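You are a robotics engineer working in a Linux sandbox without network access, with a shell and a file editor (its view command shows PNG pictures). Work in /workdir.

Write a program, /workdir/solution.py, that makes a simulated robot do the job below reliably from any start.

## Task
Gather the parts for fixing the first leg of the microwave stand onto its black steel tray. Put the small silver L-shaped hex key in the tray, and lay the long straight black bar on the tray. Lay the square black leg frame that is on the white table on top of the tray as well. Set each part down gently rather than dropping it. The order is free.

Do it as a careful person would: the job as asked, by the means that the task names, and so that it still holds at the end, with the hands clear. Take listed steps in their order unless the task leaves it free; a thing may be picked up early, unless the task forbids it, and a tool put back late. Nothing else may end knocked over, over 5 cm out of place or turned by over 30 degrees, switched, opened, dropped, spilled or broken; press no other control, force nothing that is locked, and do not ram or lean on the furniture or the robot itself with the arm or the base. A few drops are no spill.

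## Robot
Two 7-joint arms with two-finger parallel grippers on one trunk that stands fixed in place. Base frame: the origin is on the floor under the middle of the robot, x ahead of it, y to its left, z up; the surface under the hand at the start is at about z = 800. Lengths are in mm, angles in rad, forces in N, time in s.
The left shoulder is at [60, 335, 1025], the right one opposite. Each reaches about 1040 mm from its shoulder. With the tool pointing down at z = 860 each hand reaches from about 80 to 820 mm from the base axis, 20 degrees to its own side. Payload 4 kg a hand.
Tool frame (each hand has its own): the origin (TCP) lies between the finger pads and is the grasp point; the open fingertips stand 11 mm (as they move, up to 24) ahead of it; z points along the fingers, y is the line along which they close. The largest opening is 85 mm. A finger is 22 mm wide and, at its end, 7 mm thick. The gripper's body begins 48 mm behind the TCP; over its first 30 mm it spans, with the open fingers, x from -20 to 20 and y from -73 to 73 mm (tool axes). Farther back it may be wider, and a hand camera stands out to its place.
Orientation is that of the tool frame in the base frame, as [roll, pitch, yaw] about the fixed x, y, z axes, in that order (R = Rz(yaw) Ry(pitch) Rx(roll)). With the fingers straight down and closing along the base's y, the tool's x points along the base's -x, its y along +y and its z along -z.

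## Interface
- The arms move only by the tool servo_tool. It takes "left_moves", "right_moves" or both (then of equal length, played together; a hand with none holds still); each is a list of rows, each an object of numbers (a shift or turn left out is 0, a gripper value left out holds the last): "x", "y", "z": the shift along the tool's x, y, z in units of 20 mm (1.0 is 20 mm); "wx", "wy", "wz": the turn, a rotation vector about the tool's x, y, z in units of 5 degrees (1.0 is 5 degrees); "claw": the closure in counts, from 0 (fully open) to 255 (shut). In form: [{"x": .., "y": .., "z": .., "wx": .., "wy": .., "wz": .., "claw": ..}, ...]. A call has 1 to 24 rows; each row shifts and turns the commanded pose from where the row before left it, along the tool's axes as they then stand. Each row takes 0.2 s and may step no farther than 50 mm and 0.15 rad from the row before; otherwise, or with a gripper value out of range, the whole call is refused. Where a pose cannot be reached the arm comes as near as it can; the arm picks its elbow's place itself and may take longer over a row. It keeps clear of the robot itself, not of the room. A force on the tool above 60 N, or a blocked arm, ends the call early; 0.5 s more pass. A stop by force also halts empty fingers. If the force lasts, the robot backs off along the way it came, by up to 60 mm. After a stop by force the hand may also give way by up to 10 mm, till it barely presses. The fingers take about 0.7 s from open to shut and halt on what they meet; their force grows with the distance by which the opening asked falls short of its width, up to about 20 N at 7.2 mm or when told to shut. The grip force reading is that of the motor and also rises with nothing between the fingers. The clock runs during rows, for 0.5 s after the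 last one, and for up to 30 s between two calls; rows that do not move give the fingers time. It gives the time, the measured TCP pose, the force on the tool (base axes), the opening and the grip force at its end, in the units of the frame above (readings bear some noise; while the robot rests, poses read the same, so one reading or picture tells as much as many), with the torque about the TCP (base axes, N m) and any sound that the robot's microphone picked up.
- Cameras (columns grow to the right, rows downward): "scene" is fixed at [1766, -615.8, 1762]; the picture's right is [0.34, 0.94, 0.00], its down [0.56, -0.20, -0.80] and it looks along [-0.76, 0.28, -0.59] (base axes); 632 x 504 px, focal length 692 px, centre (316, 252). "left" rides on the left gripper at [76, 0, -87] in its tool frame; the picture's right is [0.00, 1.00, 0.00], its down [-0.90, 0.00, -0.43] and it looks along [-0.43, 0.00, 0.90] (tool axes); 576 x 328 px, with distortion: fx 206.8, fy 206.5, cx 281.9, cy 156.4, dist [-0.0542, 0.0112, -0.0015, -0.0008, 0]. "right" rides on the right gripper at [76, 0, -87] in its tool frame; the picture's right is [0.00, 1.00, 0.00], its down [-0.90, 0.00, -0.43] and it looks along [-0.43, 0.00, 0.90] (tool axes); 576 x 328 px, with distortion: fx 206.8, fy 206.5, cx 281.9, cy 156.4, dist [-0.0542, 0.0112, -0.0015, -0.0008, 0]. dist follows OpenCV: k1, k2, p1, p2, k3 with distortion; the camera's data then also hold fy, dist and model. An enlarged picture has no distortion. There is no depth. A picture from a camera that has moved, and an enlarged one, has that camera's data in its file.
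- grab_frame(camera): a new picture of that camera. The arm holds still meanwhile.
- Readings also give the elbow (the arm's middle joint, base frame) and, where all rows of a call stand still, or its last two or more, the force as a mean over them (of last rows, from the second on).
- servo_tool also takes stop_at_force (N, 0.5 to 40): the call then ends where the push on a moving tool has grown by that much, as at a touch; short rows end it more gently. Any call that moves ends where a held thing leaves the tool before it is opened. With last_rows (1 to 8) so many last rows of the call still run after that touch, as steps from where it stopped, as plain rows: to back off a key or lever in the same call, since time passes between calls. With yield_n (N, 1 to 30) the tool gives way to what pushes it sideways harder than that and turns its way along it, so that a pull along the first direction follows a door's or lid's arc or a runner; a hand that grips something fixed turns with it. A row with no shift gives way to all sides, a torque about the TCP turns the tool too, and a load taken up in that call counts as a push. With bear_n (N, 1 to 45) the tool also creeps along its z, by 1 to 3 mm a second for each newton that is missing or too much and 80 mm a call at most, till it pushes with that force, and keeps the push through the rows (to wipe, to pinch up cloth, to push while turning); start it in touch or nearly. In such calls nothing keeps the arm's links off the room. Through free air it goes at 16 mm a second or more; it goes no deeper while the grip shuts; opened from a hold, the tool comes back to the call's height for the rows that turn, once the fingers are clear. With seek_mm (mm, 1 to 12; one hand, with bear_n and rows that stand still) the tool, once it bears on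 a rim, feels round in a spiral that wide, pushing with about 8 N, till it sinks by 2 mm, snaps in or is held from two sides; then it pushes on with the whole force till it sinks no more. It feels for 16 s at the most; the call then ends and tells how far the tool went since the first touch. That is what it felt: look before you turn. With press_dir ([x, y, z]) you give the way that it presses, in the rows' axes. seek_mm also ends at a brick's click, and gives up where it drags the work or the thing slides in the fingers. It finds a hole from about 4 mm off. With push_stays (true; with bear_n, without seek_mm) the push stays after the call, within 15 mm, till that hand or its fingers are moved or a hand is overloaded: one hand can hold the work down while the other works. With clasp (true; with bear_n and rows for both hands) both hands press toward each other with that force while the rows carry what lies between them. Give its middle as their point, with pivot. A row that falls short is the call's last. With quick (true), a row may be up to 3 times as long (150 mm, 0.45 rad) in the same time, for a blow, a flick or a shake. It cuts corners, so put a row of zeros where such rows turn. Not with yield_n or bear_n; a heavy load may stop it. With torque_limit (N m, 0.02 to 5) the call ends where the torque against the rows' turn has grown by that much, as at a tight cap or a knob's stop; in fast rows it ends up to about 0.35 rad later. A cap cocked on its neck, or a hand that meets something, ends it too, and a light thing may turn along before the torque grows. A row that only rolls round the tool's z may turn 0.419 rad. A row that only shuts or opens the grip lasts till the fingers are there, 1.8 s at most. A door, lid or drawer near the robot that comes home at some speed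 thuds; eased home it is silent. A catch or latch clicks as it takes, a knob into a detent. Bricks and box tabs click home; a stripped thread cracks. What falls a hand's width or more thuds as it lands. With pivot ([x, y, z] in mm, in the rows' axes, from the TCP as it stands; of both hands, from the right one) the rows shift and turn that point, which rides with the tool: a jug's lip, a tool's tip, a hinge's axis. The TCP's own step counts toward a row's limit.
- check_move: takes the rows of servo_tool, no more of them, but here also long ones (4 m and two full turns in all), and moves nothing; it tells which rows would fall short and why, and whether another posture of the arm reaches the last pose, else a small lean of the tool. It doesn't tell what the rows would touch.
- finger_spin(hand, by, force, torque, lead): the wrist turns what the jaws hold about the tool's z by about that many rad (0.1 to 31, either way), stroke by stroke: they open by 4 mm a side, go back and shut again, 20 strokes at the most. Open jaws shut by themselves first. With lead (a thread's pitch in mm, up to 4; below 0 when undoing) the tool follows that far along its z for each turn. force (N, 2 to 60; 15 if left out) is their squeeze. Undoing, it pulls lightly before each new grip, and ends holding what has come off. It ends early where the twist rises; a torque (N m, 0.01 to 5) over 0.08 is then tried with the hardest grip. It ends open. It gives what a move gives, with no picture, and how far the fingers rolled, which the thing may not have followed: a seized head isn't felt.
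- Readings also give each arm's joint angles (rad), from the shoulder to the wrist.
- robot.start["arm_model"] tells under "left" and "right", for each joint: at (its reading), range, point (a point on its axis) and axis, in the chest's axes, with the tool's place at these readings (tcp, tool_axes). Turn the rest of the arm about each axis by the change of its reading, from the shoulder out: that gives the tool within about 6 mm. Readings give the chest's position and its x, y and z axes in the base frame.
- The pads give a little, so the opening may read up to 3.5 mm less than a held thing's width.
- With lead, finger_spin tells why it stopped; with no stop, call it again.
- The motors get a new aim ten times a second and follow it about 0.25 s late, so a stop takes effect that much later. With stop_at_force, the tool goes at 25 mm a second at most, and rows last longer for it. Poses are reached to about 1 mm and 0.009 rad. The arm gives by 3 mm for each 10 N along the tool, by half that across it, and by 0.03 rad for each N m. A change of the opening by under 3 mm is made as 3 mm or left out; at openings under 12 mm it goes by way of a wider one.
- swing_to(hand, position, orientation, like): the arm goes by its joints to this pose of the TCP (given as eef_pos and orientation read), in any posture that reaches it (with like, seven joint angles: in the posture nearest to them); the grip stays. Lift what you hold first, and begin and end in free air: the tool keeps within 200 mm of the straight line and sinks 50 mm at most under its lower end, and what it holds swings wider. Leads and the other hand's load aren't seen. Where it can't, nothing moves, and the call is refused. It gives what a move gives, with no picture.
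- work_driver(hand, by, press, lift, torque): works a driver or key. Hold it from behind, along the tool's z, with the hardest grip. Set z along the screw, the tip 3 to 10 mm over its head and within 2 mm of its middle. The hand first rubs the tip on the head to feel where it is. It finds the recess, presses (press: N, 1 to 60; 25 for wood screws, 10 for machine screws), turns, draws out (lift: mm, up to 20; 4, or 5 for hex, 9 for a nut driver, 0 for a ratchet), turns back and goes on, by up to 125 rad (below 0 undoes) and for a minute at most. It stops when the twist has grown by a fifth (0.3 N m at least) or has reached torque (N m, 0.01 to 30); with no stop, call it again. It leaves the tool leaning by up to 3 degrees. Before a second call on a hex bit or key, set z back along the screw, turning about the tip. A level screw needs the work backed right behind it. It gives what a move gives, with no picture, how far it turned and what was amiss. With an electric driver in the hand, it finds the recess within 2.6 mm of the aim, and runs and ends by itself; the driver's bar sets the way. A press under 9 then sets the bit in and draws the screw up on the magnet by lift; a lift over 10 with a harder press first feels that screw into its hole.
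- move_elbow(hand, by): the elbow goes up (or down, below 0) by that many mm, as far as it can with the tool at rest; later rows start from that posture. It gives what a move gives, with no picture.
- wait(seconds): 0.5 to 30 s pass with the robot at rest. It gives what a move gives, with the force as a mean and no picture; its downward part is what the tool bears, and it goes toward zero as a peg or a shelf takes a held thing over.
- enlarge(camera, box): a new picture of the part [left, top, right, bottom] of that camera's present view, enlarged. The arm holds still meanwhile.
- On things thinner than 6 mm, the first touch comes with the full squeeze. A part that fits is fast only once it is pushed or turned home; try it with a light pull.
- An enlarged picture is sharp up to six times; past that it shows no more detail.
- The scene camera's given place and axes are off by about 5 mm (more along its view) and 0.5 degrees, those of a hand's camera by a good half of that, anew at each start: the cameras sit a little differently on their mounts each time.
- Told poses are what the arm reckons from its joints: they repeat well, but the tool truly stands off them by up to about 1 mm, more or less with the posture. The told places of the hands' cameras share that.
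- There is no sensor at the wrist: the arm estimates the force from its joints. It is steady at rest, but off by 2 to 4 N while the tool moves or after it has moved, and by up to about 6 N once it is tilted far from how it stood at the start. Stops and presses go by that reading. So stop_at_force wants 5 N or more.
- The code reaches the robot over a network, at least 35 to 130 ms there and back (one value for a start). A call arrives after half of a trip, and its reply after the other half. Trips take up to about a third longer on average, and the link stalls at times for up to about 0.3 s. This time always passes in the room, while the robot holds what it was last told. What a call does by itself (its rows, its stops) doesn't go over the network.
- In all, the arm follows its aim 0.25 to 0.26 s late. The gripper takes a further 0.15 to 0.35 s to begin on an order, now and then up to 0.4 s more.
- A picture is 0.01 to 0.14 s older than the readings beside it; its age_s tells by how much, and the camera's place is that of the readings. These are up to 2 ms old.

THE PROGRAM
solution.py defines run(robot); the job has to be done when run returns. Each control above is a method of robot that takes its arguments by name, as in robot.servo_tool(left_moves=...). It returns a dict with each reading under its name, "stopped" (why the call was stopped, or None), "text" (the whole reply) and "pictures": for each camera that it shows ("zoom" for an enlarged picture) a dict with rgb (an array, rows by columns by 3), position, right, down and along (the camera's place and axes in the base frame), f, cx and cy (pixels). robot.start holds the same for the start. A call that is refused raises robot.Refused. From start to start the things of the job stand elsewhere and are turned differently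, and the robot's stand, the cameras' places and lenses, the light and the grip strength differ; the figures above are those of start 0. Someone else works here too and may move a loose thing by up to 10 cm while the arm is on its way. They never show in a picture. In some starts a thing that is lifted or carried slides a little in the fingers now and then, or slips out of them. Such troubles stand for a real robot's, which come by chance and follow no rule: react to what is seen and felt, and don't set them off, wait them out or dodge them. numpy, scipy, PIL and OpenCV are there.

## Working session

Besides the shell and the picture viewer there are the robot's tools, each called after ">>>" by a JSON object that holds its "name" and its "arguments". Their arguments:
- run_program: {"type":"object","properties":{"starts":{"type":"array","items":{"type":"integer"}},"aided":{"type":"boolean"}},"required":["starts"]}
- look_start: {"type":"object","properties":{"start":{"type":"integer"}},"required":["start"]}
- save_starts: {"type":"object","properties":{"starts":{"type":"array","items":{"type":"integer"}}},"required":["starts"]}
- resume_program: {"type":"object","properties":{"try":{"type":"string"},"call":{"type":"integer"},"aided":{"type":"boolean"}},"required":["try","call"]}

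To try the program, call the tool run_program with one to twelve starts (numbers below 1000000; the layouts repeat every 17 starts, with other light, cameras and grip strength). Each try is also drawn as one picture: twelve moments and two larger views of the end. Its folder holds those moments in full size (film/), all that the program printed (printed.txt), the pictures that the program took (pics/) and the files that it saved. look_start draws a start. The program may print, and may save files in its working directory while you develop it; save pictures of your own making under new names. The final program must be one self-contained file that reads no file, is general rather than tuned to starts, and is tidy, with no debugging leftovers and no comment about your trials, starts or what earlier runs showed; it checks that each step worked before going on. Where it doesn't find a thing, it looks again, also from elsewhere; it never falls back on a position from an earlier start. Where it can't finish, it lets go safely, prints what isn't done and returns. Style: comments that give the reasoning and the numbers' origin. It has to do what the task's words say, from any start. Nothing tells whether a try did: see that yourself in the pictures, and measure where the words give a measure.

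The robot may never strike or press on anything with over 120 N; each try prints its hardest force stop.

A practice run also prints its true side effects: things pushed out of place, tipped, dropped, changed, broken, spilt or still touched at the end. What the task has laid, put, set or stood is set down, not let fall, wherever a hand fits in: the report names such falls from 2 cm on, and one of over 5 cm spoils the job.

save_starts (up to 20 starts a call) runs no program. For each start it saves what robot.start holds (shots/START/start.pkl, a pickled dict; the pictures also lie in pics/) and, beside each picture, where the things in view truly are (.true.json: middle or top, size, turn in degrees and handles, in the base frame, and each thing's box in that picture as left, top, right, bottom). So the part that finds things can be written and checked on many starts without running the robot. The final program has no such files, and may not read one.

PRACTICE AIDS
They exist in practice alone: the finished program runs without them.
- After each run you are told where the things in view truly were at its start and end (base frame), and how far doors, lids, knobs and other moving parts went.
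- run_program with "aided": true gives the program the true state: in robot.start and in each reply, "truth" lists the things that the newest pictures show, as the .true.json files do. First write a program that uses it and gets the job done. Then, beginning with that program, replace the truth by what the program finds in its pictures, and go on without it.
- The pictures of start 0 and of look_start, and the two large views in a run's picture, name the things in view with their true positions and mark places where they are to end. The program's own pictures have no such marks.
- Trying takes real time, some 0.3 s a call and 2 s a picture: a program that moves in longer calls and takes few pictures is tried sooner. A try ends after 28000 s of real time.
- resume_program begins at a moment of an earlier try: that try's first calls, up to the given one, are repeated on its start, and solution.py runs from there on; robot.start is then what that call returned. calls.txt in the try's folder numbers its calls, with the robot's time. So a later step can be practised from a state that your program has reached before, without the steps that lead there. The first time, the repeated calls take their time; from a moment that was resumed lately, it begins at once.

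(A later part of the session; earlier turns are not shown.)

```bash
cd /workdir/dev && cat p2_vision.py
```

```text
# ---------------------------------------------------------------------------- pictures

CAMERAS = ("scene",) + HANDS
# How far each camera may sit off its told place (3 shifts) and axes (3 turns).
MOUNT_ERROR = np.array([[5, 5, 9] + [0.5 * DEG] * 3] + 2 * [[2, 2, 3] + [0.3 * DEG] * 3]).ravel()
# The arm, from its model: shoulder to elbow, elbow to wrist, wrist to TCP.
UPPER_ARM, FOREARM, HAND_LENGTH = 421.0, 314.0, 309.5
SHOULDER = {hand: np.array([60.0, 335.0 * SIDE[hand], 1025.0]) for hand in HANDS}
TIP, FINGER_WIDTH, FINGER_THICKNESS = 24.0, 22.0, 7.0
# Brightness is taken as a logarithm, so that black on black shows; the offset tames the grain.
BLACK_LEVEL = 12.0
BRIGHT = np.log(85 + BLACK_LEVEL)   # the dimmest table is lighter, the tray's floor darker


def tool_pose(readings, hand):
    pose = np.eye(4)
    pose[:3, :3] = Rotation.from_euler("xyz", readings[hand + "_orientation"]).as_matrix()
    pose[:3, 3] = readings[hand + "_eef_pos"]
    return pose


def block(*ranges):
    return np.array(list(product(*ranges)), float)


def robot_solids(readings, camera):
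    """Convex lumps (as their corner points) that enclose both arms, to mask them in pictures."""
    ball = unit(np.delete(block(*[(-1, 0, 1)] * 3), 13, axis=0))
    solids = []
    for hand in HANDS:
        tool, half = tool_pose(readings, hand), readings[hand + "_finger_gap"] / 2
        tip = TIP - 13 * (half / 42.5) ** 3
        pad = block((-13, 13), (half - 2, half + 14), (tip - 40, tip + 2))
        links = np.vstack([block((-17, 17), (half - 1, half + 30), (tip - 38,)),
                           block((-21, 21), (min(half, 12), 76), (-62, -90))])
        lumps = [lump * [1, side, 1] for lump in (pad, links) for side in (1, -1)]
        lumps.append(block((-22, 22), (-45, 45), (-110, -52)))
        if hand != camera:
            lumps.append(block((0, 100), (-28, 28), (-125, -70)))
            joints = [*apply(tool, np.array([[0, 0, -105], [0, 0, -HAND_LENGTH]])),
                      readings[hand + "_elbow"], SHOULDER[hand]]
            solids += [np.vstack([a + 56 * ball, b + 56 * ball]) for a, b in zip(joints, joints[1:])]
        solids += [apply(tool, lump) for lump in lumps]
    return solids


def thing_solids(thing, margin):
    """Lumps that enclose a thing; of the tray only the walls, as parts show on its floor."""
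    ends = thing.corners
    if thing.name == TRAY:
        ends = [ends[0][[i - 1, i]] for i in range(4)]
    pad = block((-margin, margin), (-margin, margin), (0, thing.height))
    return [apply(thing.pose, (points[:, None] + pad).reshape(-1, 3)) for points in ends]


class View:
    """A picture without distortion, its camera, and where the robot covers it."""

    def __init__(self, camera, picture, readings, mounts):
        self.lens = np.array([[picture["f"], 0, picture["cx"] - 0.5],
                              [0, picture.get("fy", picture["f"]), picture["cy"] - 0.5], [0, 0, 1]])
        grey = np.asarray(picture["rgb"], np.float32).mean(axis=2)
        if "dist" in picture:
            grey = cv2.undistort(grey, self.lens, np.asarray(picture["dist"], float))
        self.shade = np.log(cv2.GaussianBlur(grey, (0, 0), 0.7) + BLACK_LEVEL)
        self.told = np.eye(4)
        self.told[:3] = np.transpose([picture[key] for key in ("right", "down", "along", "position")])
        self.columns = slice(6 * CAMERAS.index(camera), 6 * CAMERAS.index(camera) + 6)
        self.mounts = mounts
        self.robot = self.cover(robot_solids(readings, camera))

    def camera(self, mounts=None):
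        error = (self.mounts if mounts is None else mounts)[self.columns]
        return self.told @ planar(error[0], error[1], 0, error[2]) @ turned(error[3:])

    def project(self, points, mounts=None):
        """Pixels of points; those behind the camera end up far outside the picture."""
        rays = apply(np.linalg.inv(self.camera(mounts)), points)
        rays[..., 2] = np.maximum(rays[..., 2], 5)
        return (rays / rays[..., 2:]) @ self.lens[:2].T

    def pixel_size(self, points):
        return np.linalg.norm(points - self.told[:3, 3], axis=-1) / self.lens[0, 0]

    def cover(self, solids):
        mask = np.zeros(self.shade.shape, np.uint8)
        for points in solids:
            if ((points - self.told[:3, 3]) @ self.told[:3, 2]).max() > 5:
                cv2.fillConvexPoly(mask, cv2.convexHull(self.project(points).astype(np.int32)), 1)
        return mask

    def hidden(self, things, margin=5):
        return self.robot | self.cover([solid for thing in things for solid in thing_solids(thing, margin)])

    def top_view(self, plane, half, cell, hidden):
        """The picture laid onto a plane (rows along its y), and where that is really seen."""
        steps = np.arange(-half, half + 1) * cell
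        x, y = np.meshgrid(steps, steps)
        pixels = self.project(apply(plane, np.dstack([x, y, 0 * x])))
        blur = max(0.4 * cell / self.pixel_size(plane[:3, 3]), 0.3)
        return sample(cv2.GaussianBlur(self.shade, (0, 0), blur), pixels), sample(1.0 - hidden, pixels) > 0.99


def sample(image, pixels):
    return ndimage.map_coordinates(image, [pixels[..., 1], pixels[..., 0]], order=1)


def clear(contrast, halfway):
    """0 for no step in brightness, 1 for an unmistakable one."""
    return contrast**2 / (contrast**2 + halfway**2)


def edge_heights(thing):
    """Heights of the edges that outline a thing; the key's hexagon is narrower at top and foot."""
    return (1.4, 3.6) if thing.name == KEY else (0, thing.height)


def search(thing, view, hidden, around, reach, turn):
    """Rough poses within `reach` and `turn` of a pose where the thing's contour matches edges."""
    cell = (1.3 if thing.name == KEY else 3.0) * (1.6 if reach > 300 else 1)
    size = int(thing.radius / cell) + 2
    half = size + int(reach / cell)
    steps = np.arange(-half, half + 1) * cell
    eye = apply(np.linalg.inv(around), view.told[None, :3, 3])[0]
    to_eye = (eye[0] - steps) + 1j * (eye[1] - steps[:, None])

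    # Edges as complex numbers: `lines` of either polarity (so with a doubled angle), and
    # `rises` from dark to bright.  The side toward the camera is outlined by its lower edge.
    lines = rises = 0
    for height, facing in zip(edge_heights(thing), (1, -1)):
        shade, seen = view.top_view(around @ planar(0, 0, 0, height), half, cell, hidden)
        along_y, along_x = np.gradient(shade)
        step = 2 * (along_x + 1j * along_y) * ndimage.binary_erosion(seen)
        direction = step / (abs(step) + 1e-9)
        lines = lines + clear(abs(step), 0.2) * direction**2 / 2
        outlines = (facing * (direction * to_eye.conj()).real > 0) & (ndimage.maximum_filter(shade, 5) > BRIGHT)
        rises = rises + clear(abs(step), 0.25 if thing.name == KEY else 0.6) * direction * outlines
    edges = cv2.GaussianBlur(np.float32(np.dstack([lines.real, lines.imag, rises.real, rises.imag])), (0, 0), 1.1)

    middles, _, normals = thing.sides(cell)
    found = []
    for yaw in np.linspace(-turn, turn, int(turn * size / 1.3) + 1):
        points = apply(planar(0, 0, yaw), middles) / cell + size
        out = (normals[:, 0] + 1j * normals[:, 1]) * np.exp(1j * yaw)
        template = np.zeros((2 * size + 1, 2 * size + 1, 4), np.float32)
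        np.add.at(template, tuple(np.rint(points[:, 1::-1]).astype(int).T),
                  np.transpose([(out**2).real, (out**2).imag, out.real, out.imag]))
        _, score, _, (column, row) = cv2.minMaxLoc(cv2.matchTemplate(edges, template, cv2.TM_CCORR))
        found.append((score, steps[column + size], steps[row + size], yaw))
    poses = []
    for score, *place in sorted(found, reverse=True):
        pose = around @ planar(*place)
        if score > 0 and len(poses) < 3 and all(thing.shift(pose, other) > 12 * cell for other in poses):
            poses.append(pose)
    return poses


class Contour:
    """The steps in brightness across each visible piece of a thing's contour in one view."""

    def __init__(self, thing, pose, view, hidden, mounts, width):
        camera = view.camera(mounts)
        middles, spans, normals = thing.sides(min(thing.radius / 4, 30))
        low, high = edge_heights(thing)
        to_eye = apply(np.linalg.inv(pose), camera[None, :3, 3]) - middles
        middles[:, 2] = np.where((to_eye * normals).sum(axis=1) > 0, low, high)
        points, spans, normals = apply(pose, middles), spans @ pose[:3, :3].T, normals @ pose[:3, :3].T
        rays = points - camera[:3, 3]
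        across = unit(np.cross(spans, rays))
        across *= np.sign((across * normals).sum(axis=1, keepdims=True))

        self.offsets = np.linspace(-width, width, 25)
        pixel = view.pixel_size(points)
        lag = np.maximum(1.3 * pixel, max(width / 12, 0.8))
        shifts = self.offsets[:, None] + np.multiply.outer(lag, [-1, 1])[:, None]
        strips = points[:, None] + np.linspace(-0.4, 0.4, 7)[:, None] * spans[:, None]
        # Axes: piece, offset, inside or outside, place along the piece.
        pixels = view.project(strips[:, None, None] + shifts[..., None, None] * across[:, None, None, None], mounts)
        shade = sample(view.shade, pixels).mean(axis=3)
        free = sample(1.0 - hidden, pixels).min(axis=(2, 3)) > 0.99
        seen = free[:, 8:17].all(axis=1)

        rise = (shade[..., 1] - shade[..., 0]) * free
        self.on_bright = (shade[:, -1, 1] > BRIGHT)[seen]
        # On the table a thing is always the darker side; on the tray it can be either.
        self.steps = np.where(self.on_bright[:, None], np.maximum(rise[seen], 0), abs(rise[seen]))
        self.shares = np.linalg.norm(spans, axis=1)[seen] / np.linalg.norm(spans, axis=1).sum()
        self.noise = np.hypot(0.8, pixel[seen])
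        # What shifts an edge across itself: the thing's x, y and yaw, and the camera's mount.
        slopes = np.zeros((len(points), len(mounts)))
        slopes[:, view.columns] = -np.c_[across @ camera[:3, :3], np.cross(rays, across) @ camera[:3, :3]]
        self.slopes = np.c_[across[:, :2], np.cross(points - pose[:3, 3], across)[:, 2], slopes][seen]

    def evidence(self, halfway):
        """For each piece, +1 for a clear edge, down to -1 where one is plainly missing."""
        step = self.steps[:, 6:19].max(axis=1)
        return np.where(self.on_bright, 2 * clear(step, halfway) - 1, 1.4 * clear(step, 0.14) - 0.4)


@dataclass
class Fit:
    pose: np.ndarray
    boxes: np.ndarray
    mounts: np.ndarray
    covariance: np.ndarray
    seen: float     # share of the contour in sight, summed over the views
    score: float    # evidence along that much contour

    def convincing(self):
        return self.score > 0.2 and self.score > 0.3 * self.seen


def fit(thing, pose, views, masks, world, mounts, covariance, widths):
    """Draw the thing's pose, and with it the cameras' mounts, onto the edges in all views."""
    prior = np.zeros((3 + len(mounts),) * 2)
    prior[:3, :3] = np.diag(1 / np.array([30, 30, 0.3]) ** 2)
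    prior[3:, 3:] = np.linalg.inv(covariance)
    known, information = mounts, prior
    for width in widths:
        pose = world.rest(thing, pose)
        contours = [Contour(thing, pose, view, mask, mounts, width) for view, mask in zip(views, masks)]
        slopes, steps, noise = (np.concatenate([getattr(c, name) for c in contours])
                                for name in ("slopes", "steps", "noise"))
        offsets, change = contours[0].offsets, np.zeros(len(prior))
        # Each piece is drawn to the steps near it, through a window that narrows.
        for window in width * np.array([0.8, 0.5, 0.35, 0.25]):
            miss = offsets - (slopes @ change)[:, None]
            pull = steps**2 * np.exp(-0.5 * (miss / np.maximum(window, noise)[:, None]) ** 2)
            target = pull @ offsets / (pull.sum(axis=1) + 1e-12)
            weight = clear(np.sqrt(pull.max(axis=1)), 0.25) / (4 * noise**2)
            information = prior + slopes.T * weight @ slopes
            change = np.linalg.solve(information, slopes.T @ (weight * target) + prior[:, 3:] @ (known - mounts))
        pose = planar(*pose[:2, 3] + change[:2], yaw_of(pose) + change[2])
        mounts = mounts + change[3:]
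    pose = world.rest(thing, pose)
    contours = [Contour(thing, pose, view, mask, mounts, widths[-1]) for view, mask in zip(views, masks)]
    halfway = 0.12 if thing.name == KEY else 0.35
    return Fit(pose, thing.boxes, mounts, np.linalg.inv(information)[3:, 3:],
               sum(c.shares.sum() for c in contours), sum(c.shares @ c.evidence(halfway) for c in contours))


class Finder:
    """Finds things in views, and learns how the cameras really sit from where they agree."""

    def __init__(self, world):
        self.world = world
        self.mounts = np.zeros(len(MOUNT_ERROR))
        self.covariance = np.diag(MOUNT_ERROR**2)

    def best_fit(self, thing, views, around, reach, turn, widths=None):
        """The best-supported pose near `around`; the key may lie either side up."""
        masks = [view.hidden(self.world.others(thing)) for view in views]
        widths = widths or ((6, 3, 2) if thing.name == KEY else (14, 7, 4))
        faces = [thing.boxes]
        if thing.name == KEY:
            faces.insert(0, thing.boxes[:, [0, 1, 3, 2]] * [1, 1, -1, -1])
        fits = []
        for boxes in faces:
            thing.reshape(boxes)
            starts = [around] + [pose for view, mask in zip(views, masks) if reach
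                                 for pose in search(thing, view, mask, around, reach, turn)]
            fits += [fit(thing, pose, views, masks, self.world, self.mounts, self.covariance, widths)
                     for pose in starts]
        self.fits = fits  #DEV
        return max(fits, key=lambda found: found.score - 0.01 * self.surprise(found))

    def surprise(self, found):
        """How far a fit had to bend the cameras' mounts, in variances."""
        change = found.mounts - self.mounts
        return change @ np.linalg.solve(self.covariance, change)

    def accept(self, thing, found):
        if not found.convincing():
            return False
        thing.reshape(found.boxes)
        thing.pose = found.pose
        # Only a clear fit of something flat on the table says anything sure about the cameras.
        if found.score > 0.75 * found.seen and found.pose[2, 3] == TABLE:
            self.mounts[:] = found.mounts
            self.covariance = found.covariance + np.diag((0.08 * MOUNT_ERROR) ** 2)
        return True
```

```bash
cd /workdir/dev && cat p3_planning.py
```

```text
# ---------------------------------------------------------------------------- planning

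# Link lengths from the arm model: shoulder to elbow, elbow to wrist, wrist to TCP.
UPPER_ARM, FOREARM, HAND_LENGTH = 421.0, 314.0, 309.5
SHOULDER = {hand: np.array([60.0, 335.0 * SIDE[hand], 1025.0]) for hand in HANDS}
TIP, FINGER_WIDTH, FINGER_THICKNESS = 24.0, 22.0, 7.0
HOVER = 55.0        # this far over a grip the fingers clear the part, also one that leans
OVER_RIM = 16.0     # a carried part clears the rim by this: room to sag, yet little to fall
TOW_LIFT = 55.0     # one side lifted by this brings nearly half of a part above the rim
OUT_OF_REACH = 50.0  # a cost above that of any workable plan


@dataclass
class Plan:
    """One handling of a part: the tool poses on it (in its own frame) and where it is to go."""
    grips: dict
    opening: float
    goal: np.ndarray
    hinge: np.ndarray = None    # for a part that is drawn along: how it is tipped meanwhile


def bearing(hand, tool):
    """Wrist place from the shoulder, its direction, and the tool's turn from that direction."""
    wrist = tool[..., :3, 3] - HAND_LENGTH * tool[..., :3, 2] - SHOULDER[hand]
    azimuth = np.arctan2(wrist[..., 1], wrist[..., 0])
    return wrist, azimuth, wrap(yaw_of(tool) - azimuth)


def strain(hand, tool):
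    """Cost of tool poses with the elbow up: 0 at ease, 1 near a joint's end, inf past it."""
    wrist, azimuth, roll = bearing(hand, tool)
    span = np.linalg.norm(wrist, axis=-1)
    out = np.hypot(wrist[..., 0], wrist[..., 1])
    at_wrist = np.arccos(np.clip((FOREARM**2 + span**2 - UPPER_ARM**2) / (2 * FOREARM * span), -1, 1))
    ahead = tool[..., 0, 2] * np.cos(azimuth) + tool[..., 1, 2] * np.sin(azimuth)
    bend = np.arctan2(wrist[..., 2], out) - at_wrist - np.arctan2(tool[..., 2, 2], ahead)
    # Room left before: a straight arm (735), a folded one (243), the shoulder's own axis,
    # the wrist's full bend (2.04), a straight wrist, and the end of its roll (3.05).
    room = np.stack([(728 - span) / 45, (span - 252) / 50, (out - 170) / 60,
                     (1.92 - bend) / 0.2, (bend - 0.2) / 0.2, (2.4 - abs(roll)) / 0.8])
    cost = (np.clip(1 - room, 0, 1) ** 2).sum(axis=0)
    return np.where(room.min(axis=0) < 0, np.inf, cost)


def grip_strain(hand, tool):
    return strain(hand, tool) + strain(hand, raised(tool, HOVER))


def grip_places(shape, step):
    """Level frames on a shape's members, x along the member, where a finger has room."""
    ends = np.vstack(shape.members)
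    room = FINGER_WIDTH / 2 + shape.height * (0.5 if shape is KEY else 1.5)
    places = []
    for a, b in shape.members:
        along = (b - a) / np.linalg.norm(b - a)
        count = int(np.linalg.norm(b - a) / 2 // step)
        for point in (a + b) / 2 + np.outer(np.arange(-count, count + 1) * step, along):
            if np.linalg.norm(ends - point, axis=1).min() >= room:
                places.append(planar(*point[:2], np.arctan2(along[1], along[0])))
    return np.array(places)


def grip_styles(shape, opening, leans=(0,)):
    """Tool poses in a grip place's frame, and their costs.

    Tilting along a member keeps the pads flat on its sides and adds reach.  Leaning across
    it adds reach too, but holds only well enough to draw the part over the table.  The key
    is widest 2.5 mm above the table, where upright fingers have only their very edge; a
    tilted pad gets its corner farther round it.
    """
    tilts, best_tilt, clearance = ((24, -24, 36), 30, 0) if shape is KEY else ((0, 12, -12, 24, -24, 36), 0, 2.5)
    tools, costs = [], []
    for flip, tilt, lean in product((0, np.pi), tilts, leans):
        # The lowest corner of the open fingers keeps the clearance from the surface.
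        height = (clearance + FINGER_WIDTH / 2 * np.sin(abs(tilt) * DEG)
                  + (opening + FINGER_THICKNESS) / 2 * np.sin(abs(lean) * DEG))
        aside = np.sign(tilt) * 8 if shape is KEY else (shape.height / 2 - height) * np.tan(tilt * DEG)
        tools.append(planar(0, 0, flip, height) @ planar(aside, 0, 0) @ turned([lean * DEG, 0, 0])
                     @ turned([0, -tilt * DEG, 0]) @ turned([np.pi, 0, 0]) @ planar(0, 0, 0, -TIP))
        costs.append(((abs(tilt) - best_tilt) / 30) ** 2 + (lean / 12) ** 2)
    return np.array(tools), np.array(costs)


def crowding(world, shape, tools, opening):
    """Cost of fingers coming down close to other things; inf where they would land on one."""
    across = [0, opening / 4, opening / 2, opening / 2 + FINGER_THICKNESS]
    tips = apply(tools, np.array([[x * FINGER_WIDTH / 2, side * y, TIP]
                                  for x in (-1, 0, 1) for side in (-1, 1) for y in across]))
    hurdles = world.hurdles(shape)
    distance, nearest = cKDTree(hurdles[:, :2]).query(tips[..., :2])
    room = np.where(hurdles[nearest, 2] > tips[..., 2] - 6, distance, np.inf).min(axis=-1)
    return np.where(room < 4, np.inf, 2 * np.clip(1 - room / 16, 0, 1))


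def goals(world, shape):
    """Poses in which a part may end, and their costs."""
    if shape is KEY:
        # In the gaps between the diagonals, one of which the bar will take.
        spots = [(x, y, yaw, 0.3 * bool(x)) for x, y in ((0, 110), (0, -110), (145, 0), (-145, 0))
                 for yaw in range(0, 360, 15)]
    elif shape is BAR:
        # At 35 degrees both ends are about 40 mm from all walls.
        spots = [(0, 0, yaw, 0) for yaw in (35, 145, 215, 325)]
    else:
        # Square to the tray the frame would slip in at one side.  Turned a little, two
        # corners reach over the long rims and it lies level on four points.  With its legs
        # across the tray, the closed part (27 mm off its middle) is centred and turned more.
        spots = [(0, 0, base + side * turn, (turn - 16) / 20)
                 for base in (90, 270) for side in (1, -1) for turn in (16, 24, 32)]
        spots += [(27 * np.sin(yaw * DEG), -27 * np.cos(yaw * DEG), yaw, 1.0) for yaw in (27, 153, 207, 333)]
    x, y, yaw, costs = np.array(spots, float).T
    poses = world.poses[TRAY] @ planar(x, y, yaw * DEG, TRAY.height if shape is FRAME else SHEET)
    hurdles = world.hurdles(shape)
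    hurdles = hurdles[hurdles[:, 2] > poses[0, 2, 3] + 2]
    if len(hurdles):
        room = cKDTree(hurdles[:, :2]).query(apply(poses, shape.outline)[..., :2])[0].min(axis=1)
        costs = costs + 5 * np.clip(1 - room / 20, 0, 1)
    return poses, costs


def holds(shape, places):
    """Balanced ways to hold a part: ({hand: index of a grip place}, cost)."""
    arms = places[:, :2, 3] - shape.balance[:2]
    if shape is not FRAME:
        offsets = np.linalg.norm(arms, axis=1)
        return [({hand: i}, (offset / 25) ** 2) for hand in HANDS
                for i, offset in enumerate(offsets) if offset < (40 if shape is KEY else 10)]
    # Two places on opposite members, with the balance point on the line between them.
    found = []
    for i, j in product(range(len(places)), repeat=2):
        span = arms[j] - arms[i]
        parallel = abs(places[i, :2, 0] @ places[j, :2, 0]) > 0.9
        if parallel and abs(span @ places[i, :2, 1]) > 100:
            miss = abs(arms[i, 0] * span[1] - arms[i, 1] * span[0]) / np.linalg.norm(span)
            if miss < 8:
                found.append(({"left": i, "right": j}, (miss / 20) ** 2))
    return found


class Planner:
    """Ways to get one part onto the tray from where it lies, best first."""

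    def __init__(self, world, shape, opening):
        self.world, self.shape, self.opening = world, shape, opening
        self.pose = world.poses[shape]
        self.places = grip_places(shape, 7 if shape is KEY else 22)
        self.holds = holds(shape, self.places)
        styles, self.style_costs = grip_styles(shape, opening)
        self.grips = self.places[:, None] @ styles
        self.goals, self.goal_costs = goals(world, shape)

    def _hand_costs(self, hand, place, poses, crowded):
        tools = poses[:, None] @ self.grips[place]
        costs = grip_strain(hand, tools)
        return costs + crowding(self.world, self.shape, tools, self.opening) if crowded else costs

    def _carry_costs(self, starts, crowded):
        """For each hold: its cost [start, goal] and each hand's best style [start, goal]."""
        turn = abs(wrap(yaw_of(self.goals) - yaw_of(starts)[:, None]))
        common = self.goal_costs + np.where(turn > 105 * DEG, np.inf, 0.3 * turn**2)
        best = {}
        for hold, hold_cost in self.holds:
            for hand, place in hold.items():
                if (hand, place) not in best:
                    # At the goal the fingers only open, so crowding there is not fatal.
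                    ends = self.goals[:, None] @ self.grips[place]
                    at_goal = (grip_strain(hand, ends) + self.style_costs
                               + np.minimum(crowding(self.world, self.shape, ends, self.opening), 2) / 4)
                    costs = self._hand_costs(hand, place, starts, crowded)[:, None] + at_goal
                    best[hand, place] = costs.min(axis=2), costs.argmin(axis=2)
            total = common + hold_cost + sum(best[item][0] for item in hold.items())
            if len(hold) == 2:
                # The left hand stays well to the left of the right one, so the arms never cross.
                span = self.places[hold["left"], :3, 3] - self.places[hold["right"], :3, 3]
                apart = np.minimum((starts[:, 1, :3] @ span)[:, None], self.goals[:, 1, :3] @ span)
                total = np.where(apart < 260, np.inf, total)
            yield hold, total, {hand: best[hand, place][1] for hand, place in hold.items()}

    def carries(self, start):
        """Plans that lift the part and take it straight to its place."""
        plans = []
        for hold, total, styles in self._carry_costs(start[None], crowded=True):
            for goal in np.flatnonzero(np.isfinite(total[0])):
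                grips = {hand: self.grips[place, styles[hand][0, goal]] for hand, place in hold.items()}
                plans.append((total[0, goal], Plan(grips, self.opening, self.goals[goal])))
        return [plan for _, plan in sorted(plans, key=lambda entry: entry[0])]

    def _hinge(self, place, lift):
        """Tip the part about its far edge till the gripped side is `lift` above the table."""
        out = place[:3, 1 if self.shape is FRAME else 0]
        out = out * np.copysign(1, (place[:3, 3] - self.shape.balance) @ out)
        reach = self.shape.outline @ out
        return turned(np.cross(out, [0, 0, 1]) * lift / np.ptp(reach), about=out * reach.min())

    def _draw_grips(self):
        """The few best one-handed grips at each place: (cost, hand, place, grip)."""
        styles, style_costs = grip_styles(self.shape, self.opening, leans=(0, 12, -12, 22, -22))
        grips = self.places[:, None] @ styles
        common = style_costs + crowding(self.world, self.shape, self.pose @ grips, self.opening)
        for hand in HANDS:
            costs = common + grip_strain(hand, self.pose @ grips)
            for place, row in enumerate(costs):
                for style in np.argsort(row)[:3]:
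                    if np.isfinite(row[style]):
                        yield row[style], hand, self.places[place], grips[place, style]

    def draws(self):
        """Plans that draw the part over the table to where it can be lifted, or toward there."""
        shape, start = self.shape, levelled(self.pose, TABLE)
        grips = list(self._draw_grips())
        if shape is KEY or not grips:
            return
        # One gripper can steer the light bar, but the frame only follows a straight pull.
        steps = np.arange(-450, 451, 25)
        turns = np.array([0] if shape is FRAME else [0, 20, -20, 40, -40]) * DEG
        dx, dy, turn = np.array([m for m in product(steps, steps, turns) if 40 < np.hypot(*m[:2]) <= 450]).T
        ends = planar(start[0, 3] + dx, start[1, 3] + dy, yaw_of(start) + turn, TABLE)
        length = np.hypot(dx, dy)

        hurdles = cKDTree(self.world.hurdles(shape)[:, :2])
        body = shape.spine[::4]
        wanted = shape.height / 2 + 22
        room_now = hurdles.query(apply(start, body)[:, :2])[0]
        room_then = hurdles.query(apply(ends, body)[..., :2], distance_upper_bound=self.opening)[0]
        on_table = (room_then.min(axis=1) >= self.opening) & (self.pose[2, 3] < TABLE + 1)

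        afterwards = np.full(len(ends), np.inf)
        for _, total, _ in self._carry_costs(ends, crowded=False):
            afterwards = np.minimum(afterwards, total.min(axis=1))
        way_left = np.linalg.norm(ends[:, :2, 3] - self.world.poses[TRAY][:2, 3], axis=1)
        end_costs = (np.minimum(1.5 * afterwards, OUT_OF_REACH + way_left / 20)
                     + length / 300 + turn**2 + np.where(on_table, 0, 1.5))

        costs = np.empty((len(ends), len(grips)))
        for index, (cost, hand, place, grip) in enumerate(grips):
            arm = start[:2, :2] @ (place[:2, 3] - shape.balance[:2])
            # Friction on the frame is about 3 N; 0.5 N m about the vertical pries the jaws apart.
            lever = abs(arm[0] * dy - arm[1] * dx) / length * (shape is FRAME)
            pushed = (arm[0] * dx + arm[1] * dy < 0) * (shape is FRAME)
            costs[:, index] = (cost + end_costs + grip_strain(hand, raised(ends, 20) @ grip) + pushed
                               + np.where(lever > 120, np.inf, (lever / 90) ** 2))
        choices = [(costs[end, index], end, index) for end, row in enumerate(np.argsort(costs, axis=1)[:, :3])
                   for index in row if np.isfinite(costs[end, index])]

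        for _, end, index in sorted(choices):
            _, hand, place, grip = grips[index]
            hinge = self._hinge(place, 3 if on_table[end] else TOW_LIFT)
            low = apply(hinge, body)[:, 2] < TRAY.height + 5
            sweep = between(start, ends[end], np.linspace(0, 1, int(length[end] / 15) + 2))
            room = hurdles.query(apply(sweep, body[low])[..., :2], distance_upper_bound=wanted)[0]
            if room.min() < max(min(wanted, room_now[low].min() - 2), shape.height / 2):
                continue
            goal = self.world.rest(shape, ends[end])
            if np.isinf(afterwards[end]) or self.carries(goal):
                yield Plan({hand: grip}, self.opening, goal, hinge)
```

```bash
cd /workdir/dev && cat p4_motion.py; cat p2_aided.py; cat devtools.py
```

```text
# ---------------------------------------------------------------------------- the arms

ROW_MM, ROW_ANGLE, MAX_ROWS = 20.0, 5 * DEG, 24     # servo_tool's units and limit
FREE, LOADED, CLOSE, TOUCH = (40, 0.13), (12, 0.04), (5, 0.03), (1.6, 0.02)  # mm and rad a row
TOUCH_FORCE = 7.0       # above the 2 to 4 N by which the force reading wanders


def rows_along(start, poses):
    """servo_tool rows that lead from `start` through `poses`."""
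    rows = []
    for pose in poses:
        step = np.linalg.inv(start) @ pose
        values = np.r_[step[:3, 3] / ROW_MM, Rotation.from_matrix(step[:3, :3]).as_rotvec() / ROW_ANGLE]
        rows.append(dict(zip(("x", "y", "z", "wx", "wy", "wz"), map(float, values))))
        start = pose
    return rows


def wrist_turn(hand, start, end):
    """Turn about the vertical between two tool poses, the way round that the wrist allows."""
    return sum(bearing(hand, end)[1:]) - sum(bearing(hand, start)[1:])


def row_count(start, end, speed, turn=0.0):
    angle = Rotation.from_matrix((planar(0, 0, turn) @ start)[:3, :3].T @ end[:3, :3]).magnitude()
    distance = np.linalg.norm(end[:3, 3] - start[:3, 3])
    return int(max(distance / speed[0], (abs(turn) + angle) / speed[1])) + 1


class Arms:
    """Moves the hands to poses and keeps the newest readings."""

    def __init__(self, robot):
        self.robot, self.state = robot, robot.start
        # Rows count from the commanded pose, which the measured one only approximates.
        self.aim = {hand: self.tool(hand) for hand in HANDS}
        self.parked = set()

    def tool(self, hand):
        pose = np.eye(4)
        pose[:3, :3] = Rotation.from_euler("xyz", self.state[hand + "_orientation"]).as_matrix()
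        pose[:3, 3] = self.state[hand + "_eef_pos"]
        return pose

    def gap(self, hand):
        return self.state[hand + "_finger_gap"]

    def _servo(self, rows, **options):
        self.state = self.robot.servo_tool(**{hand + "_moves": rows[hand] for hand in rows}, **options)
        trace(self, rows, options)  #DEV

    def follow(self, paths, **options):
        """Lead the hands through equally long lists of poses; False if they did not get there."""
        self.parked -= set(paths)
        for first in range(0, len(next(iter(paths.values()))), MAX_ROWS):
            pieces = {hand: path[first:first + MAX_ROWS] for hand, path in paths.items()}
            self._servo({hand: rows_along(self.aim[hand], piece) for hand, piece in pieces.items()}, **options)
            short = False
            for hand, piece in pieces.items():
                missed = np.linalg.norm(self.tool(hand)[:3, 3] - piece[-1][:3, 3]) > 8
                lost_aim = self.state["stopped"] or missed or hand + " hand out of reach" in self.state["text"]
                self.aim[hand] = self.tool(hand) if lost_aim else piece[-1]
                short |= missed
            if self.state["stopped"] or short:
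                return False
        return True

    def _paths(self, starts, ends, speed):
        turns = {hand: wrist_turn(hand, starts[hand], ends[hand]) for hand in ends}
        count = max(row_count(starts[hand], ends[hand], speed, turns[hand]) for hand in ends)
        shares = np.arange(1, count + 1) / count
        return {hand: between(starts[hand], ends[hand], shares, turns[hand]) for hand in ends}

    def go(self, ends, speed, **options):
        return self.follow(self._paths(self.aim, ends, speed), **options)

    def can_go(self, stations):
        """Whether the robot's own check passes the hands through these stations."""
        at, rows = self.aim, {hand: [] for hand in stations[0]}
        for ends in stations:
            for hand, path in self._paths(at, ends, (200, 0.8)).items():
                rows[hand] += rows_along(at[hand], path)
            at = ends
        try:
            reply = self.robot.check_move(**{hand + "_moves": rows[hand][:MAX_ROWS] for hand in rows})
        except self.robot.Refused:
            return False
        print("   check:", reply["text"][:230])  #DEV
        return "would fall short" not in reply["text"]

    def rise(self, hands, by):
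        self.go({hand: raised(self.aim[hand], by) for hand in hands}, LOADED)

    def set_fingers(self, hands, opening):
        """Open or shut; 0 to 255 counts span 85 to 0 mm.  Still rows cover the gripper's delay."""
        count = round(255 * (1 - opening / 85))
        self._servo({hand: [{"claw": count}, {}, {}, {}] for hand in hands})

    def park(self, hand):
        """Beside the work and out of the scene camera's way, elbow up, wrist in mid-range."""
        if hand in self.parked:
            return
        # A swing may sink by 50 mm, so it begins well above the things on the table.
        low = TABLE + 150 - self.tool(hand)[2, 3]
        if low > 0:
            self.go({hand: self.lookout(hand, self.aim[hand], low)}, FREE)
        place, yaw = [300, 560 * SIDE[hand], TABLE + 280], 0.7 * SIDE[hand]
        try:
            self.state = self.robot.swing_to(hand=hand, position=place, orientation=[np.pi, 0, yaw],
                                             like=[-0.75, 0.1, 0, 1.7, 0, 1.3, 0])
            self.aim[hand] = self.tool(hand)
            trace(self, [hand], "swing")  #DEV
        except self.robot.Refused:
            print("swing refused")  #DEV
            self.go({hand: planar(*place[:2], yaw, place[2]) @ turned([np.pi, 0, 0])}, FREE)
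        self.parked.add(hand)

    @staticmethod
    def lookout(hand, tool, height):
        """The tool pose `height` higher, drawn toward the shoulder as far as reach demands."""
        azimuth = bearing(hand, tool)[1]
        back = np.arange(0, 200, 10)
        poses = planar(-back * np.cos(azimuth), -back * np.sin(azimuth), 0, height) @ tool
        return poses[np.argmin(strain(hand, poses) + back / 40)]


# ---------------------------------------------------------------------------- the job

LOOK_HEIGHT = 120.0     # from this far over a grip the hand camera takes in most of a part
TRIES = 10              # handlings of one part before it is given up


class Job:
    def __init__(self, robot):
        self.arms = Arms(robot)
        self.world = World()
        self.eyes = Eyes(robot, self.arms, self.world)

    def in_place(self, shape):
        """Whether the part, as last seen, lies level and well within the tray."""
        pose, tray = self.world.poses[shape], self.world.poses[TRAY]
        if shape is FRAME:
            centred = np.linalg.norm(pose[:2, 3] - tray[:2, 3]) < 50
            return centred and apply(pose, shape.outline)[:, 2].min() > TABLE + TRAY.height - 4
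        return TRAY.outside(tray, apply(pose, shape.outline)).max() < -8 and pose[2, 3] < TABLE + SHEET + 1

    def holds(self, shape, hand):
        """The gap may read 3.5 mm under the part's width, or over it if the part is cocked."""
        return max(shape.height - 5, 1.2) < self.arms.gap(hand) < shape.height + 8

    def choose(self, shape):
        """The best plan that the robot's own check passes, with narrower fingers if need be."""
        pose = self.world.poses[shape]
        for slack in (26, 12):
            planner = Planner(self.world, shape, shape.height + slack)
            for plans in (planner.carries(pose), planner.draws()):
                for plan in islice(plans, 8):
                    stations = [raised(pose, HOVER), pose, raised(plan.goal, 30), plan.goal]
                    if self.arms.can_go([{hand: station @ grip for hand, grip in plan.grips.items()}
                                         for station in stations]):
                        return plan
        return None

    def take(self, shape, plan):
        """Shut the fingers on the part.  False if it is no longer where the plan expects it."""
        arms, hands, planned = self.arms, list(plan.grips), self.world.poses[shape]

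        def tools(pose):
            return {hand: pose @ grip for hand, grip in plan.grips.items()}

        arms.set_fingers(hands, plan.opening)
        arms.go({hand: arms.lookout(hand, tool, LOOK_HEIGHT) for hand, tool in tools(planned).items()}, FREE)
        if not self.eyes.locate(shape, hands) or shape.shift(planned, self.world.poses[shape]) > 25:
            return False
        pose = self.world.poses[shape]
        if not (arms.go(tools(raised(pose, shape.height + 20)), LOADED)
                and arms.go(tools(raised(pose, 3)), CLOSE, stop_at_force=10)):
            return False
        # Someone may have moved the part while the hands came down.
        if not self.eyes.locate(shape, hands) or shape.shift(pose, self.world.poses[shape]) > 14:
            return False
        self.world.poses[shape] = pose
        # For the thin key the fingertips rest on the surface: 2 mm too deep is about 6 N.
        arms.go(tools(raised(pose, -2 if shape is KEY else 0)), TOUCH)
        arms.set_fingers(hands, 0)
        return all(self.holds(shape, hand) for hand in hands)

    def lead(self, shape, grips, end, speed, **options):
        """Move the held part to `end`, easing in and out.  False if it stopped short or was lost."""
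        start = self.world.poses[shape]
        count = max(row_count(start @ grip, end @ grip, speed) for grip in grips.values())
        pace = np.r_[0.3, 0.7, np.ones(max(count - 2, 0)), 0.7, 0.3]
        way = between(start, end, np.cumsum(pace) / pace.sum())
        arrived = self.arms.follow({hand: way @ grip for hand, grip in grips.items()}, **options)
        hand = next(iter(grips))
        self.world.poses[shape] = end if arrived else self.arms.aim[hand] @ np.linalg.inv(grips[hand])
        return arrived and all(self.holds(shape, hand) for hand in grips)

    def carry(self, shape, plan):
        """Lift the part just over the rim and bring it above its place."""
        world = self.world
        goal_on_tray = np.linalg.inv(world.poses[TRAY]) @ plan.goal
        height = max(world.hurdles(shape)[:, 2].max(), world.poses[shape][2, 3]) + OVER_RIM
        if not (self.lead(shape, plan.grips, levelled(world.poses[shape], height), CLOSE)
                and self.lead(shape, plan.grips, levelled(plan.goal, height), LOADED)):
            return
        # The tray is loose too: follow it if it has been moved.
        self.eyes.locate(TRAY)
        goal = world.poses[TRAY] @ goal_on_tray
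        if shape.shift(goal, plan.goal) > 8:
            self.lead(shape, plan.grips, levelled(goal, height), LOADED)

    def draw(self, shape, plan):
        """Raise the gripped side and pull the part along, its far edge sliding on the table."""
        if self.lead(shape, plan.grips, levelled(self.world.poses[shape], TABLE) @ plan.hinge, CLOSE):
            self.lead(shape, plan.grips, levelled(plan.goal, TABLE) @ plan.hinge, LOADED)

    def set_down(self, shape, plan):
        """Lower what is still held till it is borne, so that nothing falls when the fingers open."""
        grips = {hand: grip for hand, grip in plan.grips.items() if self.holds(shape, hand)}
        empty = set(plan.grips) - set(grips)
        if empty:
            print(f"The {shape.name} slipped out of the fingers.")
            self.arms.rise(empty, 30)
        rest = self.world.rest(shape, self.world.poses[shape])
        if grips:
            # Aiming 3 mm too deep makes sure of contact; the arm gives that much at 10 N.
            self.lead(shape, grips, raised(rest, -3), TOUCH, stop_at_force=TOUCH_FORCE)
        self.world.poses[shape] = rest

    def let_go(self, plan):
        arms = self.arms
        arms.set_fingers(plan.grips, plan.opening)
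        arms.rise(plan.grips, HOVER)
        arms.go({hand: arms.lookout(hand, arms.aim[hand], LOOK_HEIGHT - HOVER) for hand in plan.grips}, FREE)

    def gather(self, shape):
        """Handle one part till it is seen in its place."""
        for _ in range(TRIES):
            for hand in HANDS:
                self.arms.park(hand)
            if not (self.eyes.locate(TRAY) and self.eyes.locate(shape)):
                return
            if self.in_place(shape):
                return
            self.world.put_on_top(shape, self.world.poses[shape])
            plan = self.choose(shape)
            if plan is None:
                return
            show_plan(shape, plan, self.world)  #DEV
            if self.take(shape, plan):
                if plan.hinge is None:
                    self.carry(shape, plan)
                else:
                    self.draw(shape, plan)
                self.set_down(shape, plan)
            self.let_go(plan)
            self.eyes.locate(shape, list(plan.grips))


def run(robot):
    job = Job(robot)
    job.eyes.survey()
    for shape in PARTS:
        job.gather(shape)
    for shape in PARTS:
        print(shape.name, job.in_place(shape))
class Eyes:
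    def __init__(s,robot,arms,world):
        s.robot,s.arms,s.world=robot,arms,world; s.n=0
    def dump(s,tag,pics,truth,prior):
        d=dict(tag=tag,truth=truth,prior=prior,state={k:v for k,v in s.arms.state.items() if k not in('pictures','truth')},pics={k:{**p,'rgb':cv2.imencode('.png',p['rgb'])[1]} for k,p in pics.items()})
        pickle.dump(d,open(f'look{s.n:02d}.pkl','wb')); s.n+=1
    def zoom(s,centre,r):
        c=s.robot.start['pictures']['scene']; a=np.linspace(0,2*np.pi,16)
        P=np.c_[centre[0]+r*np.cos(a),centre[1]+r*np.sin(a),a*0+TABLE]-c['position']
        u=c['cx']+c['f']*(P@c['right'])/(P@c['along']); v=c['cy']+c['f']*(P@c['down'])/(P@c['along'])
        return s.robot.enlarge(camera='scene',box=[int(max(0,u.min())),int(max(0,v.min())),int(min(632,u.max())),int(min(504,v.max()))])
    def survey(s):
        tr=s.robot.start['truth']
        s.dump('start',s.robot.start['pictures'],tr,{})
        for h in HANDS: s.arms.park(h)
        r=s.robot.grab_frame(camera='scene'); s.dump('parked',r['pictures'],r['truth'],{})
        tr=tr+r['truth']
        for n,sh in NAMES.items():
            t=[t for t in tr if t['name']==n][-1]; s.world.poses[sh]=planar(*t['centre'][:2],t['yaw']*DEG,TABLE)
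        s.world.clutter=np.array([[t['centre'][0]+d,t['centre'][1],816] for t in tr if t['name']=='screw' for d in (-18,-9,0,9,18)],float)
    def locate(s,shape,hands=()):
        old=s.world.poses[shape]
        r=s.zoom(old[:2,3],shape.radius+120); pics={'scene':r['pictures']['zoom']}; tr=list(r['truth'])
        for h in hands:
            r=s.robot.grab_frame(camera=h); pics[h]=r['pictures'][h]; tr+=r['truth']
        s.dump(shape.name,pics,tr,{k.name:v for k,v in s.world.poses.items()})
        t=[t for t in tr if NAMES.get(t['name']) is shape]
        if not t: print(' not in view',shape.name); return True
        t=t[-1]; s.world.poses[shape]=s.world.rest(shape,planar(*t['centre'][:2],t['yaw']*DEG))
        print('  see',shape.name,fmt(s.world.poses[shape]),'shift %.0f'%shape.shift(old,s.world.poses[shape]),'true',t['centre'][2],t['tilt'],t['foot_top_z'])
        return True
import pickle
np.set_printoptions(precision=1, suppress=True, linewidth=200)
NAMES={'steel tray':TRAY,'hex key':KEY,'brace bar':BAR,'leg frame':FRAME}
LOG=open('log.txt','w')
_print=print
def print(*a):
    _print(*a,file=LOG,flush=True)
    if not str(a[0]).startswith(' '): _print(*a)
def trace(arms,rows,opt):
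    l=arms.state
    extra=[x for x in l['text'].split('\n') if not x.startswith(('t:','left_','right_','chest')) and 'joints allow' not in x]
    for h in rows:
        n=len(rows[h]) if isinstance(rows,dict) else 0
        print('   ',l['t'],h[0],n,l[h+'_eef_pos'],'F',l[h+'_force'],'T',l[h+'_ft_torque'],'gap',l[h+'_finger_gap'],l[h+'_grasp_force'],'q',np.array(l[h+'_joint angles']),opt or '')
    if extra: print('      !!',' | '.join(extra)[:400])
def fmt(p): return f"{p[:3,3]} yaw {yaw_of(p)/DEG:.1f} tilt {np.degrees(np.arccos(min(1,abs(p[2,2])))):.1f}"
def show_plan(shape,plan,world):
    pose=world.poses[shape]; o=[]
    for h,g in plan.grips.items():
        T=pose@g; o.append(f"{h[0]} at {g[:2,3].round()} tilt {np.degrees(np.arcsin(T[2,0])):.0f} lean {np.degrees(np.arcsin(T[2,1])):.0f}")
    print(' PLAN',shape.name,'carry' if plan.hinge is None else 'draw',fmt(plan.goal),'; '.join(o))
```

```bash
cd /workdir/dev && cat vlib.py t_start.py showlook.py plan_test.py
```

```text
import pickle,json,glob,sys,time
exec(open('/workdir/dev/p1_geometry.py').read()+open('/workdir/dev/p2_vision.py').read())
np.set_printoptions(precision=1,suppress=True,linewidth=200)
cv2.setNumThreads(1)
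TN={'steel tray':'tray','hex key':'key','brace bar':'bar','leg frame':'frame'}
def true_poses(tr):
    return {TN[t['name']]:planar(*t['centre'][:2],t['yaw']*DEG,TABLE) for t in tr if t['name'] in TN}
def load(f):
    d=pickle.load(open(f,'rb'))
    for p in d['pics'].values(): p['rgb']=cv2.imdecode(p['rgb'],1)
    return d
def err(thing,pose,true):
    per=np.pi if thing.name in (TRAY,BAR) else 2*np.pi
    d=np.linalg.inv(levelled(true,0))@pose
    return np.r_[d[:2,3],((yaw_of(pose)-yaw_of(true)+per/2)%per-per/2)/DEG]
def overlay(view,things,mask=None,poses=None):
    im=cv2.cvtColor(np.uint8(np.clip((view.shade-2.5)/3.1*255,0,255)),cv2.COLOR_GRAY2BGR)
    m=view.robot if mask is None else mask
    im[m>0,0]=np.minimum(255,im[m>0,0].astype(int)+70); im[m>0,2]=im[m>0,2]*0.75
    for k,t in enumerate(things):
        pose=t.pose if poses is None else poses[k]
        if pose is None: continue
        for z,c in ((t.height,(0,0,255)),):
            for u,v in view.project(apply(pose@planar(0,0,0,z),t.sides(8 if t.name==KEY else 20)[0])):
                if 0<=u<700 and 0<=v<600: cv2.circle(im,(int(round(u)),int(round(v))),1,c,-1)
    return im
def sheet(ims,f,cols=3):
    h=max(i.shape[0] for i in ims); w=max(i.shape[1] for i in ims)
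    ims=[np.pad(i,((0,h-i.shape[0]),(0,w-i.shape[1]),(0,0))) for i in ims]
    while len(ims)%cols: ims.append(ims[0]*0)
    cv2.imwrite(f,np.vstack([np.hstack(ims[i:i+cols]) for i in range(0,len(ims),cols)]))
exec(open('/workdir/dev/vlib.py').read())
for s in sys.argv[1:]:
    d=pickle.load(open(f'/workdir/shots/{s}/start.pkl','rb'))
    T=true_poses(json.load(open(f'/workdir/shots/{int(s)%17}/pics/000_scene.true.json'))['things'])
    w=World(); F=Finder(w); t0=time.time()
    V=[View(c,d['pictures'][c],d,F.mounts) for c in CAMERAS]
    o=f'{s:>4}'
    for n in ('tray','frame','bar'):
        th=getattr(w,n); f=F.best_fit(th,V[:1],planar(650,0,0,TABLE),850,np.pi if n=='frame' else np.pi/2); th.pose=f.pose
        o+=f' {n[0]} {np.hypot(*err(th,f.pose,T[n])[:2]):.0f} {f.score:.2f}/{f.seen:.2f}'
    o+=' ||'
    for n in ('tray','frame','bar'):
        th=getattr(w,n); f=F.best_fit(th,V,th.pose,0,0,(40,20,10,4) if n=='tray' else (20,10,4)); F.accept(th,f)
        o+=f' {n[0]} {err(th,f.pose,T[n])} {f.score:.2f}/{f.seen:.2f}'
    print(o,'%.0fs'%(time.time()-t0),flush=True)
sheet([overlay(v,w.stack) for v in V],'/workdir/pics/a.png')
import sys,pickle,cv2,numpy as np
run=sys.argv[1]; rows=[]
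for n in sys.argv[2:]:
    d=pickle.load(open(f'{run}/look{int(n):02d}.pkl','rb'))
    ims=[]
    for k,p in d['pics'].items():
        im=cv2.imdecode(p['rgb'],1)[...,::-1]
        if im.shape[0]!=328: im=cv2.resize(im,(411,328),interpolation=cv2.INTER_AREA)
        ims.append(im)
    rows.append(np.hstack(ims)); print(n,d['tag'],[t for t in d.get('truth') or [] if t['name'].endswith(d['tag'])][:1])
w=max(r.shape[1] for r in rows)
cv2.imwrite('/workdir/pics/a.png',np.vstack([np.pad(r,((0,0),(0,w-r.shape[1]),(0,0))) for r in rows]))
import json,time,sys
exec(open('/workdir/dev/p1_geometry.py').read()+open('/workdir/dev/p3_planning.py').read())
NAMES={'steel tray':TRAY,'hex key':KEY,'brace bar':BAR,'leg frame':FRAME}
SCR={0:(365,-331),1:(365,-331),2:(365,-281),3:(365,-281),4:(315,-281),5:(415,-331),6:(315,-331),7:(365,-331),8:(315,-381),9:(415,-331),10:(315,-381),11:(365,-381),12:(365,-381),13:(315,-281),14:(365,-431),15:(315,-381),16:(415,-331)}
def world_of(s):
    t={x['name']:x for x in json.load(open(f'/workdir/shots/{s}/pics/000_scene.true.json'))['things']}
    w=World()
    for n,sh in NAMES.items(): w.poses[sh]=planar(*t[n]['centre'][:2],t[n]['yaw']*DEG,TABLE)
    x,y=SCR[s]
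    w.clutter=np.array([[x+a+d,y+b,816] for a,b in ((0,0),(-2,-16),(-20,-73),(-28,-82),(-34,-92),(-40,-102)) for d in (-18,-9,0,9,18)],float)
    return w
def desc(p,pose):
    o=[]
    for h,g in p.grips.items():
        T=pose@g; o.append(f"{h[0]} at {g[:2,3].round()} tilt {np.degrees(np.arcsin(T[2,0])):.0f} lean {np.degrees(np.arcsin(T[2,1])):.0f} s {float(grip_strain(h,T)):.1f}/{float(grip_strain(h,p.goal@g)):.1f}")
    return '; '.join(o)
def sim(w,verbose=True):
    ok=True;n=0
    for sh in PARTS:
        w.put_on_top(sh,w.poses[sh])
        for k in range(4):
            t0=time.time(); P=Planner(w,sh,30 if sh is KEY else 46); c=P.carries(P.pose); pose=w.poses[sh]
            p=c[0] if c else next(P.draws(),None)
            if p is None: print('   ',sh.name,'NO PLAN',pose[:2,3].round(),round(yaw_of(pose)/DEG)); ok=False; w.poses[sh]=P.goals[0]; break
            if verbose and sh is not KEY: print('   ',sh.name,'carry' if c else 'draw to %s'%p.goal[:3,3].round(),'turn %.0f'%(wrap(yaw_of(p.goal)-yaw_of(pose))/DEG),'rel %.0f'%(wrap(yaw_of(p.goal)-yaw_of(w.poses[TRAY]))/DEG),desc(p,pose),'%.1fs'%(time.time()-t0))
            w.poses[sh]=p.goal;n+=1
            if c: break
        else: print('   ',sh.name,'LOOP'); ok=False
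    return ok,n
if __name__=='__main__':
    for s in range(17):
        print(s); sim(world_of(s))
```

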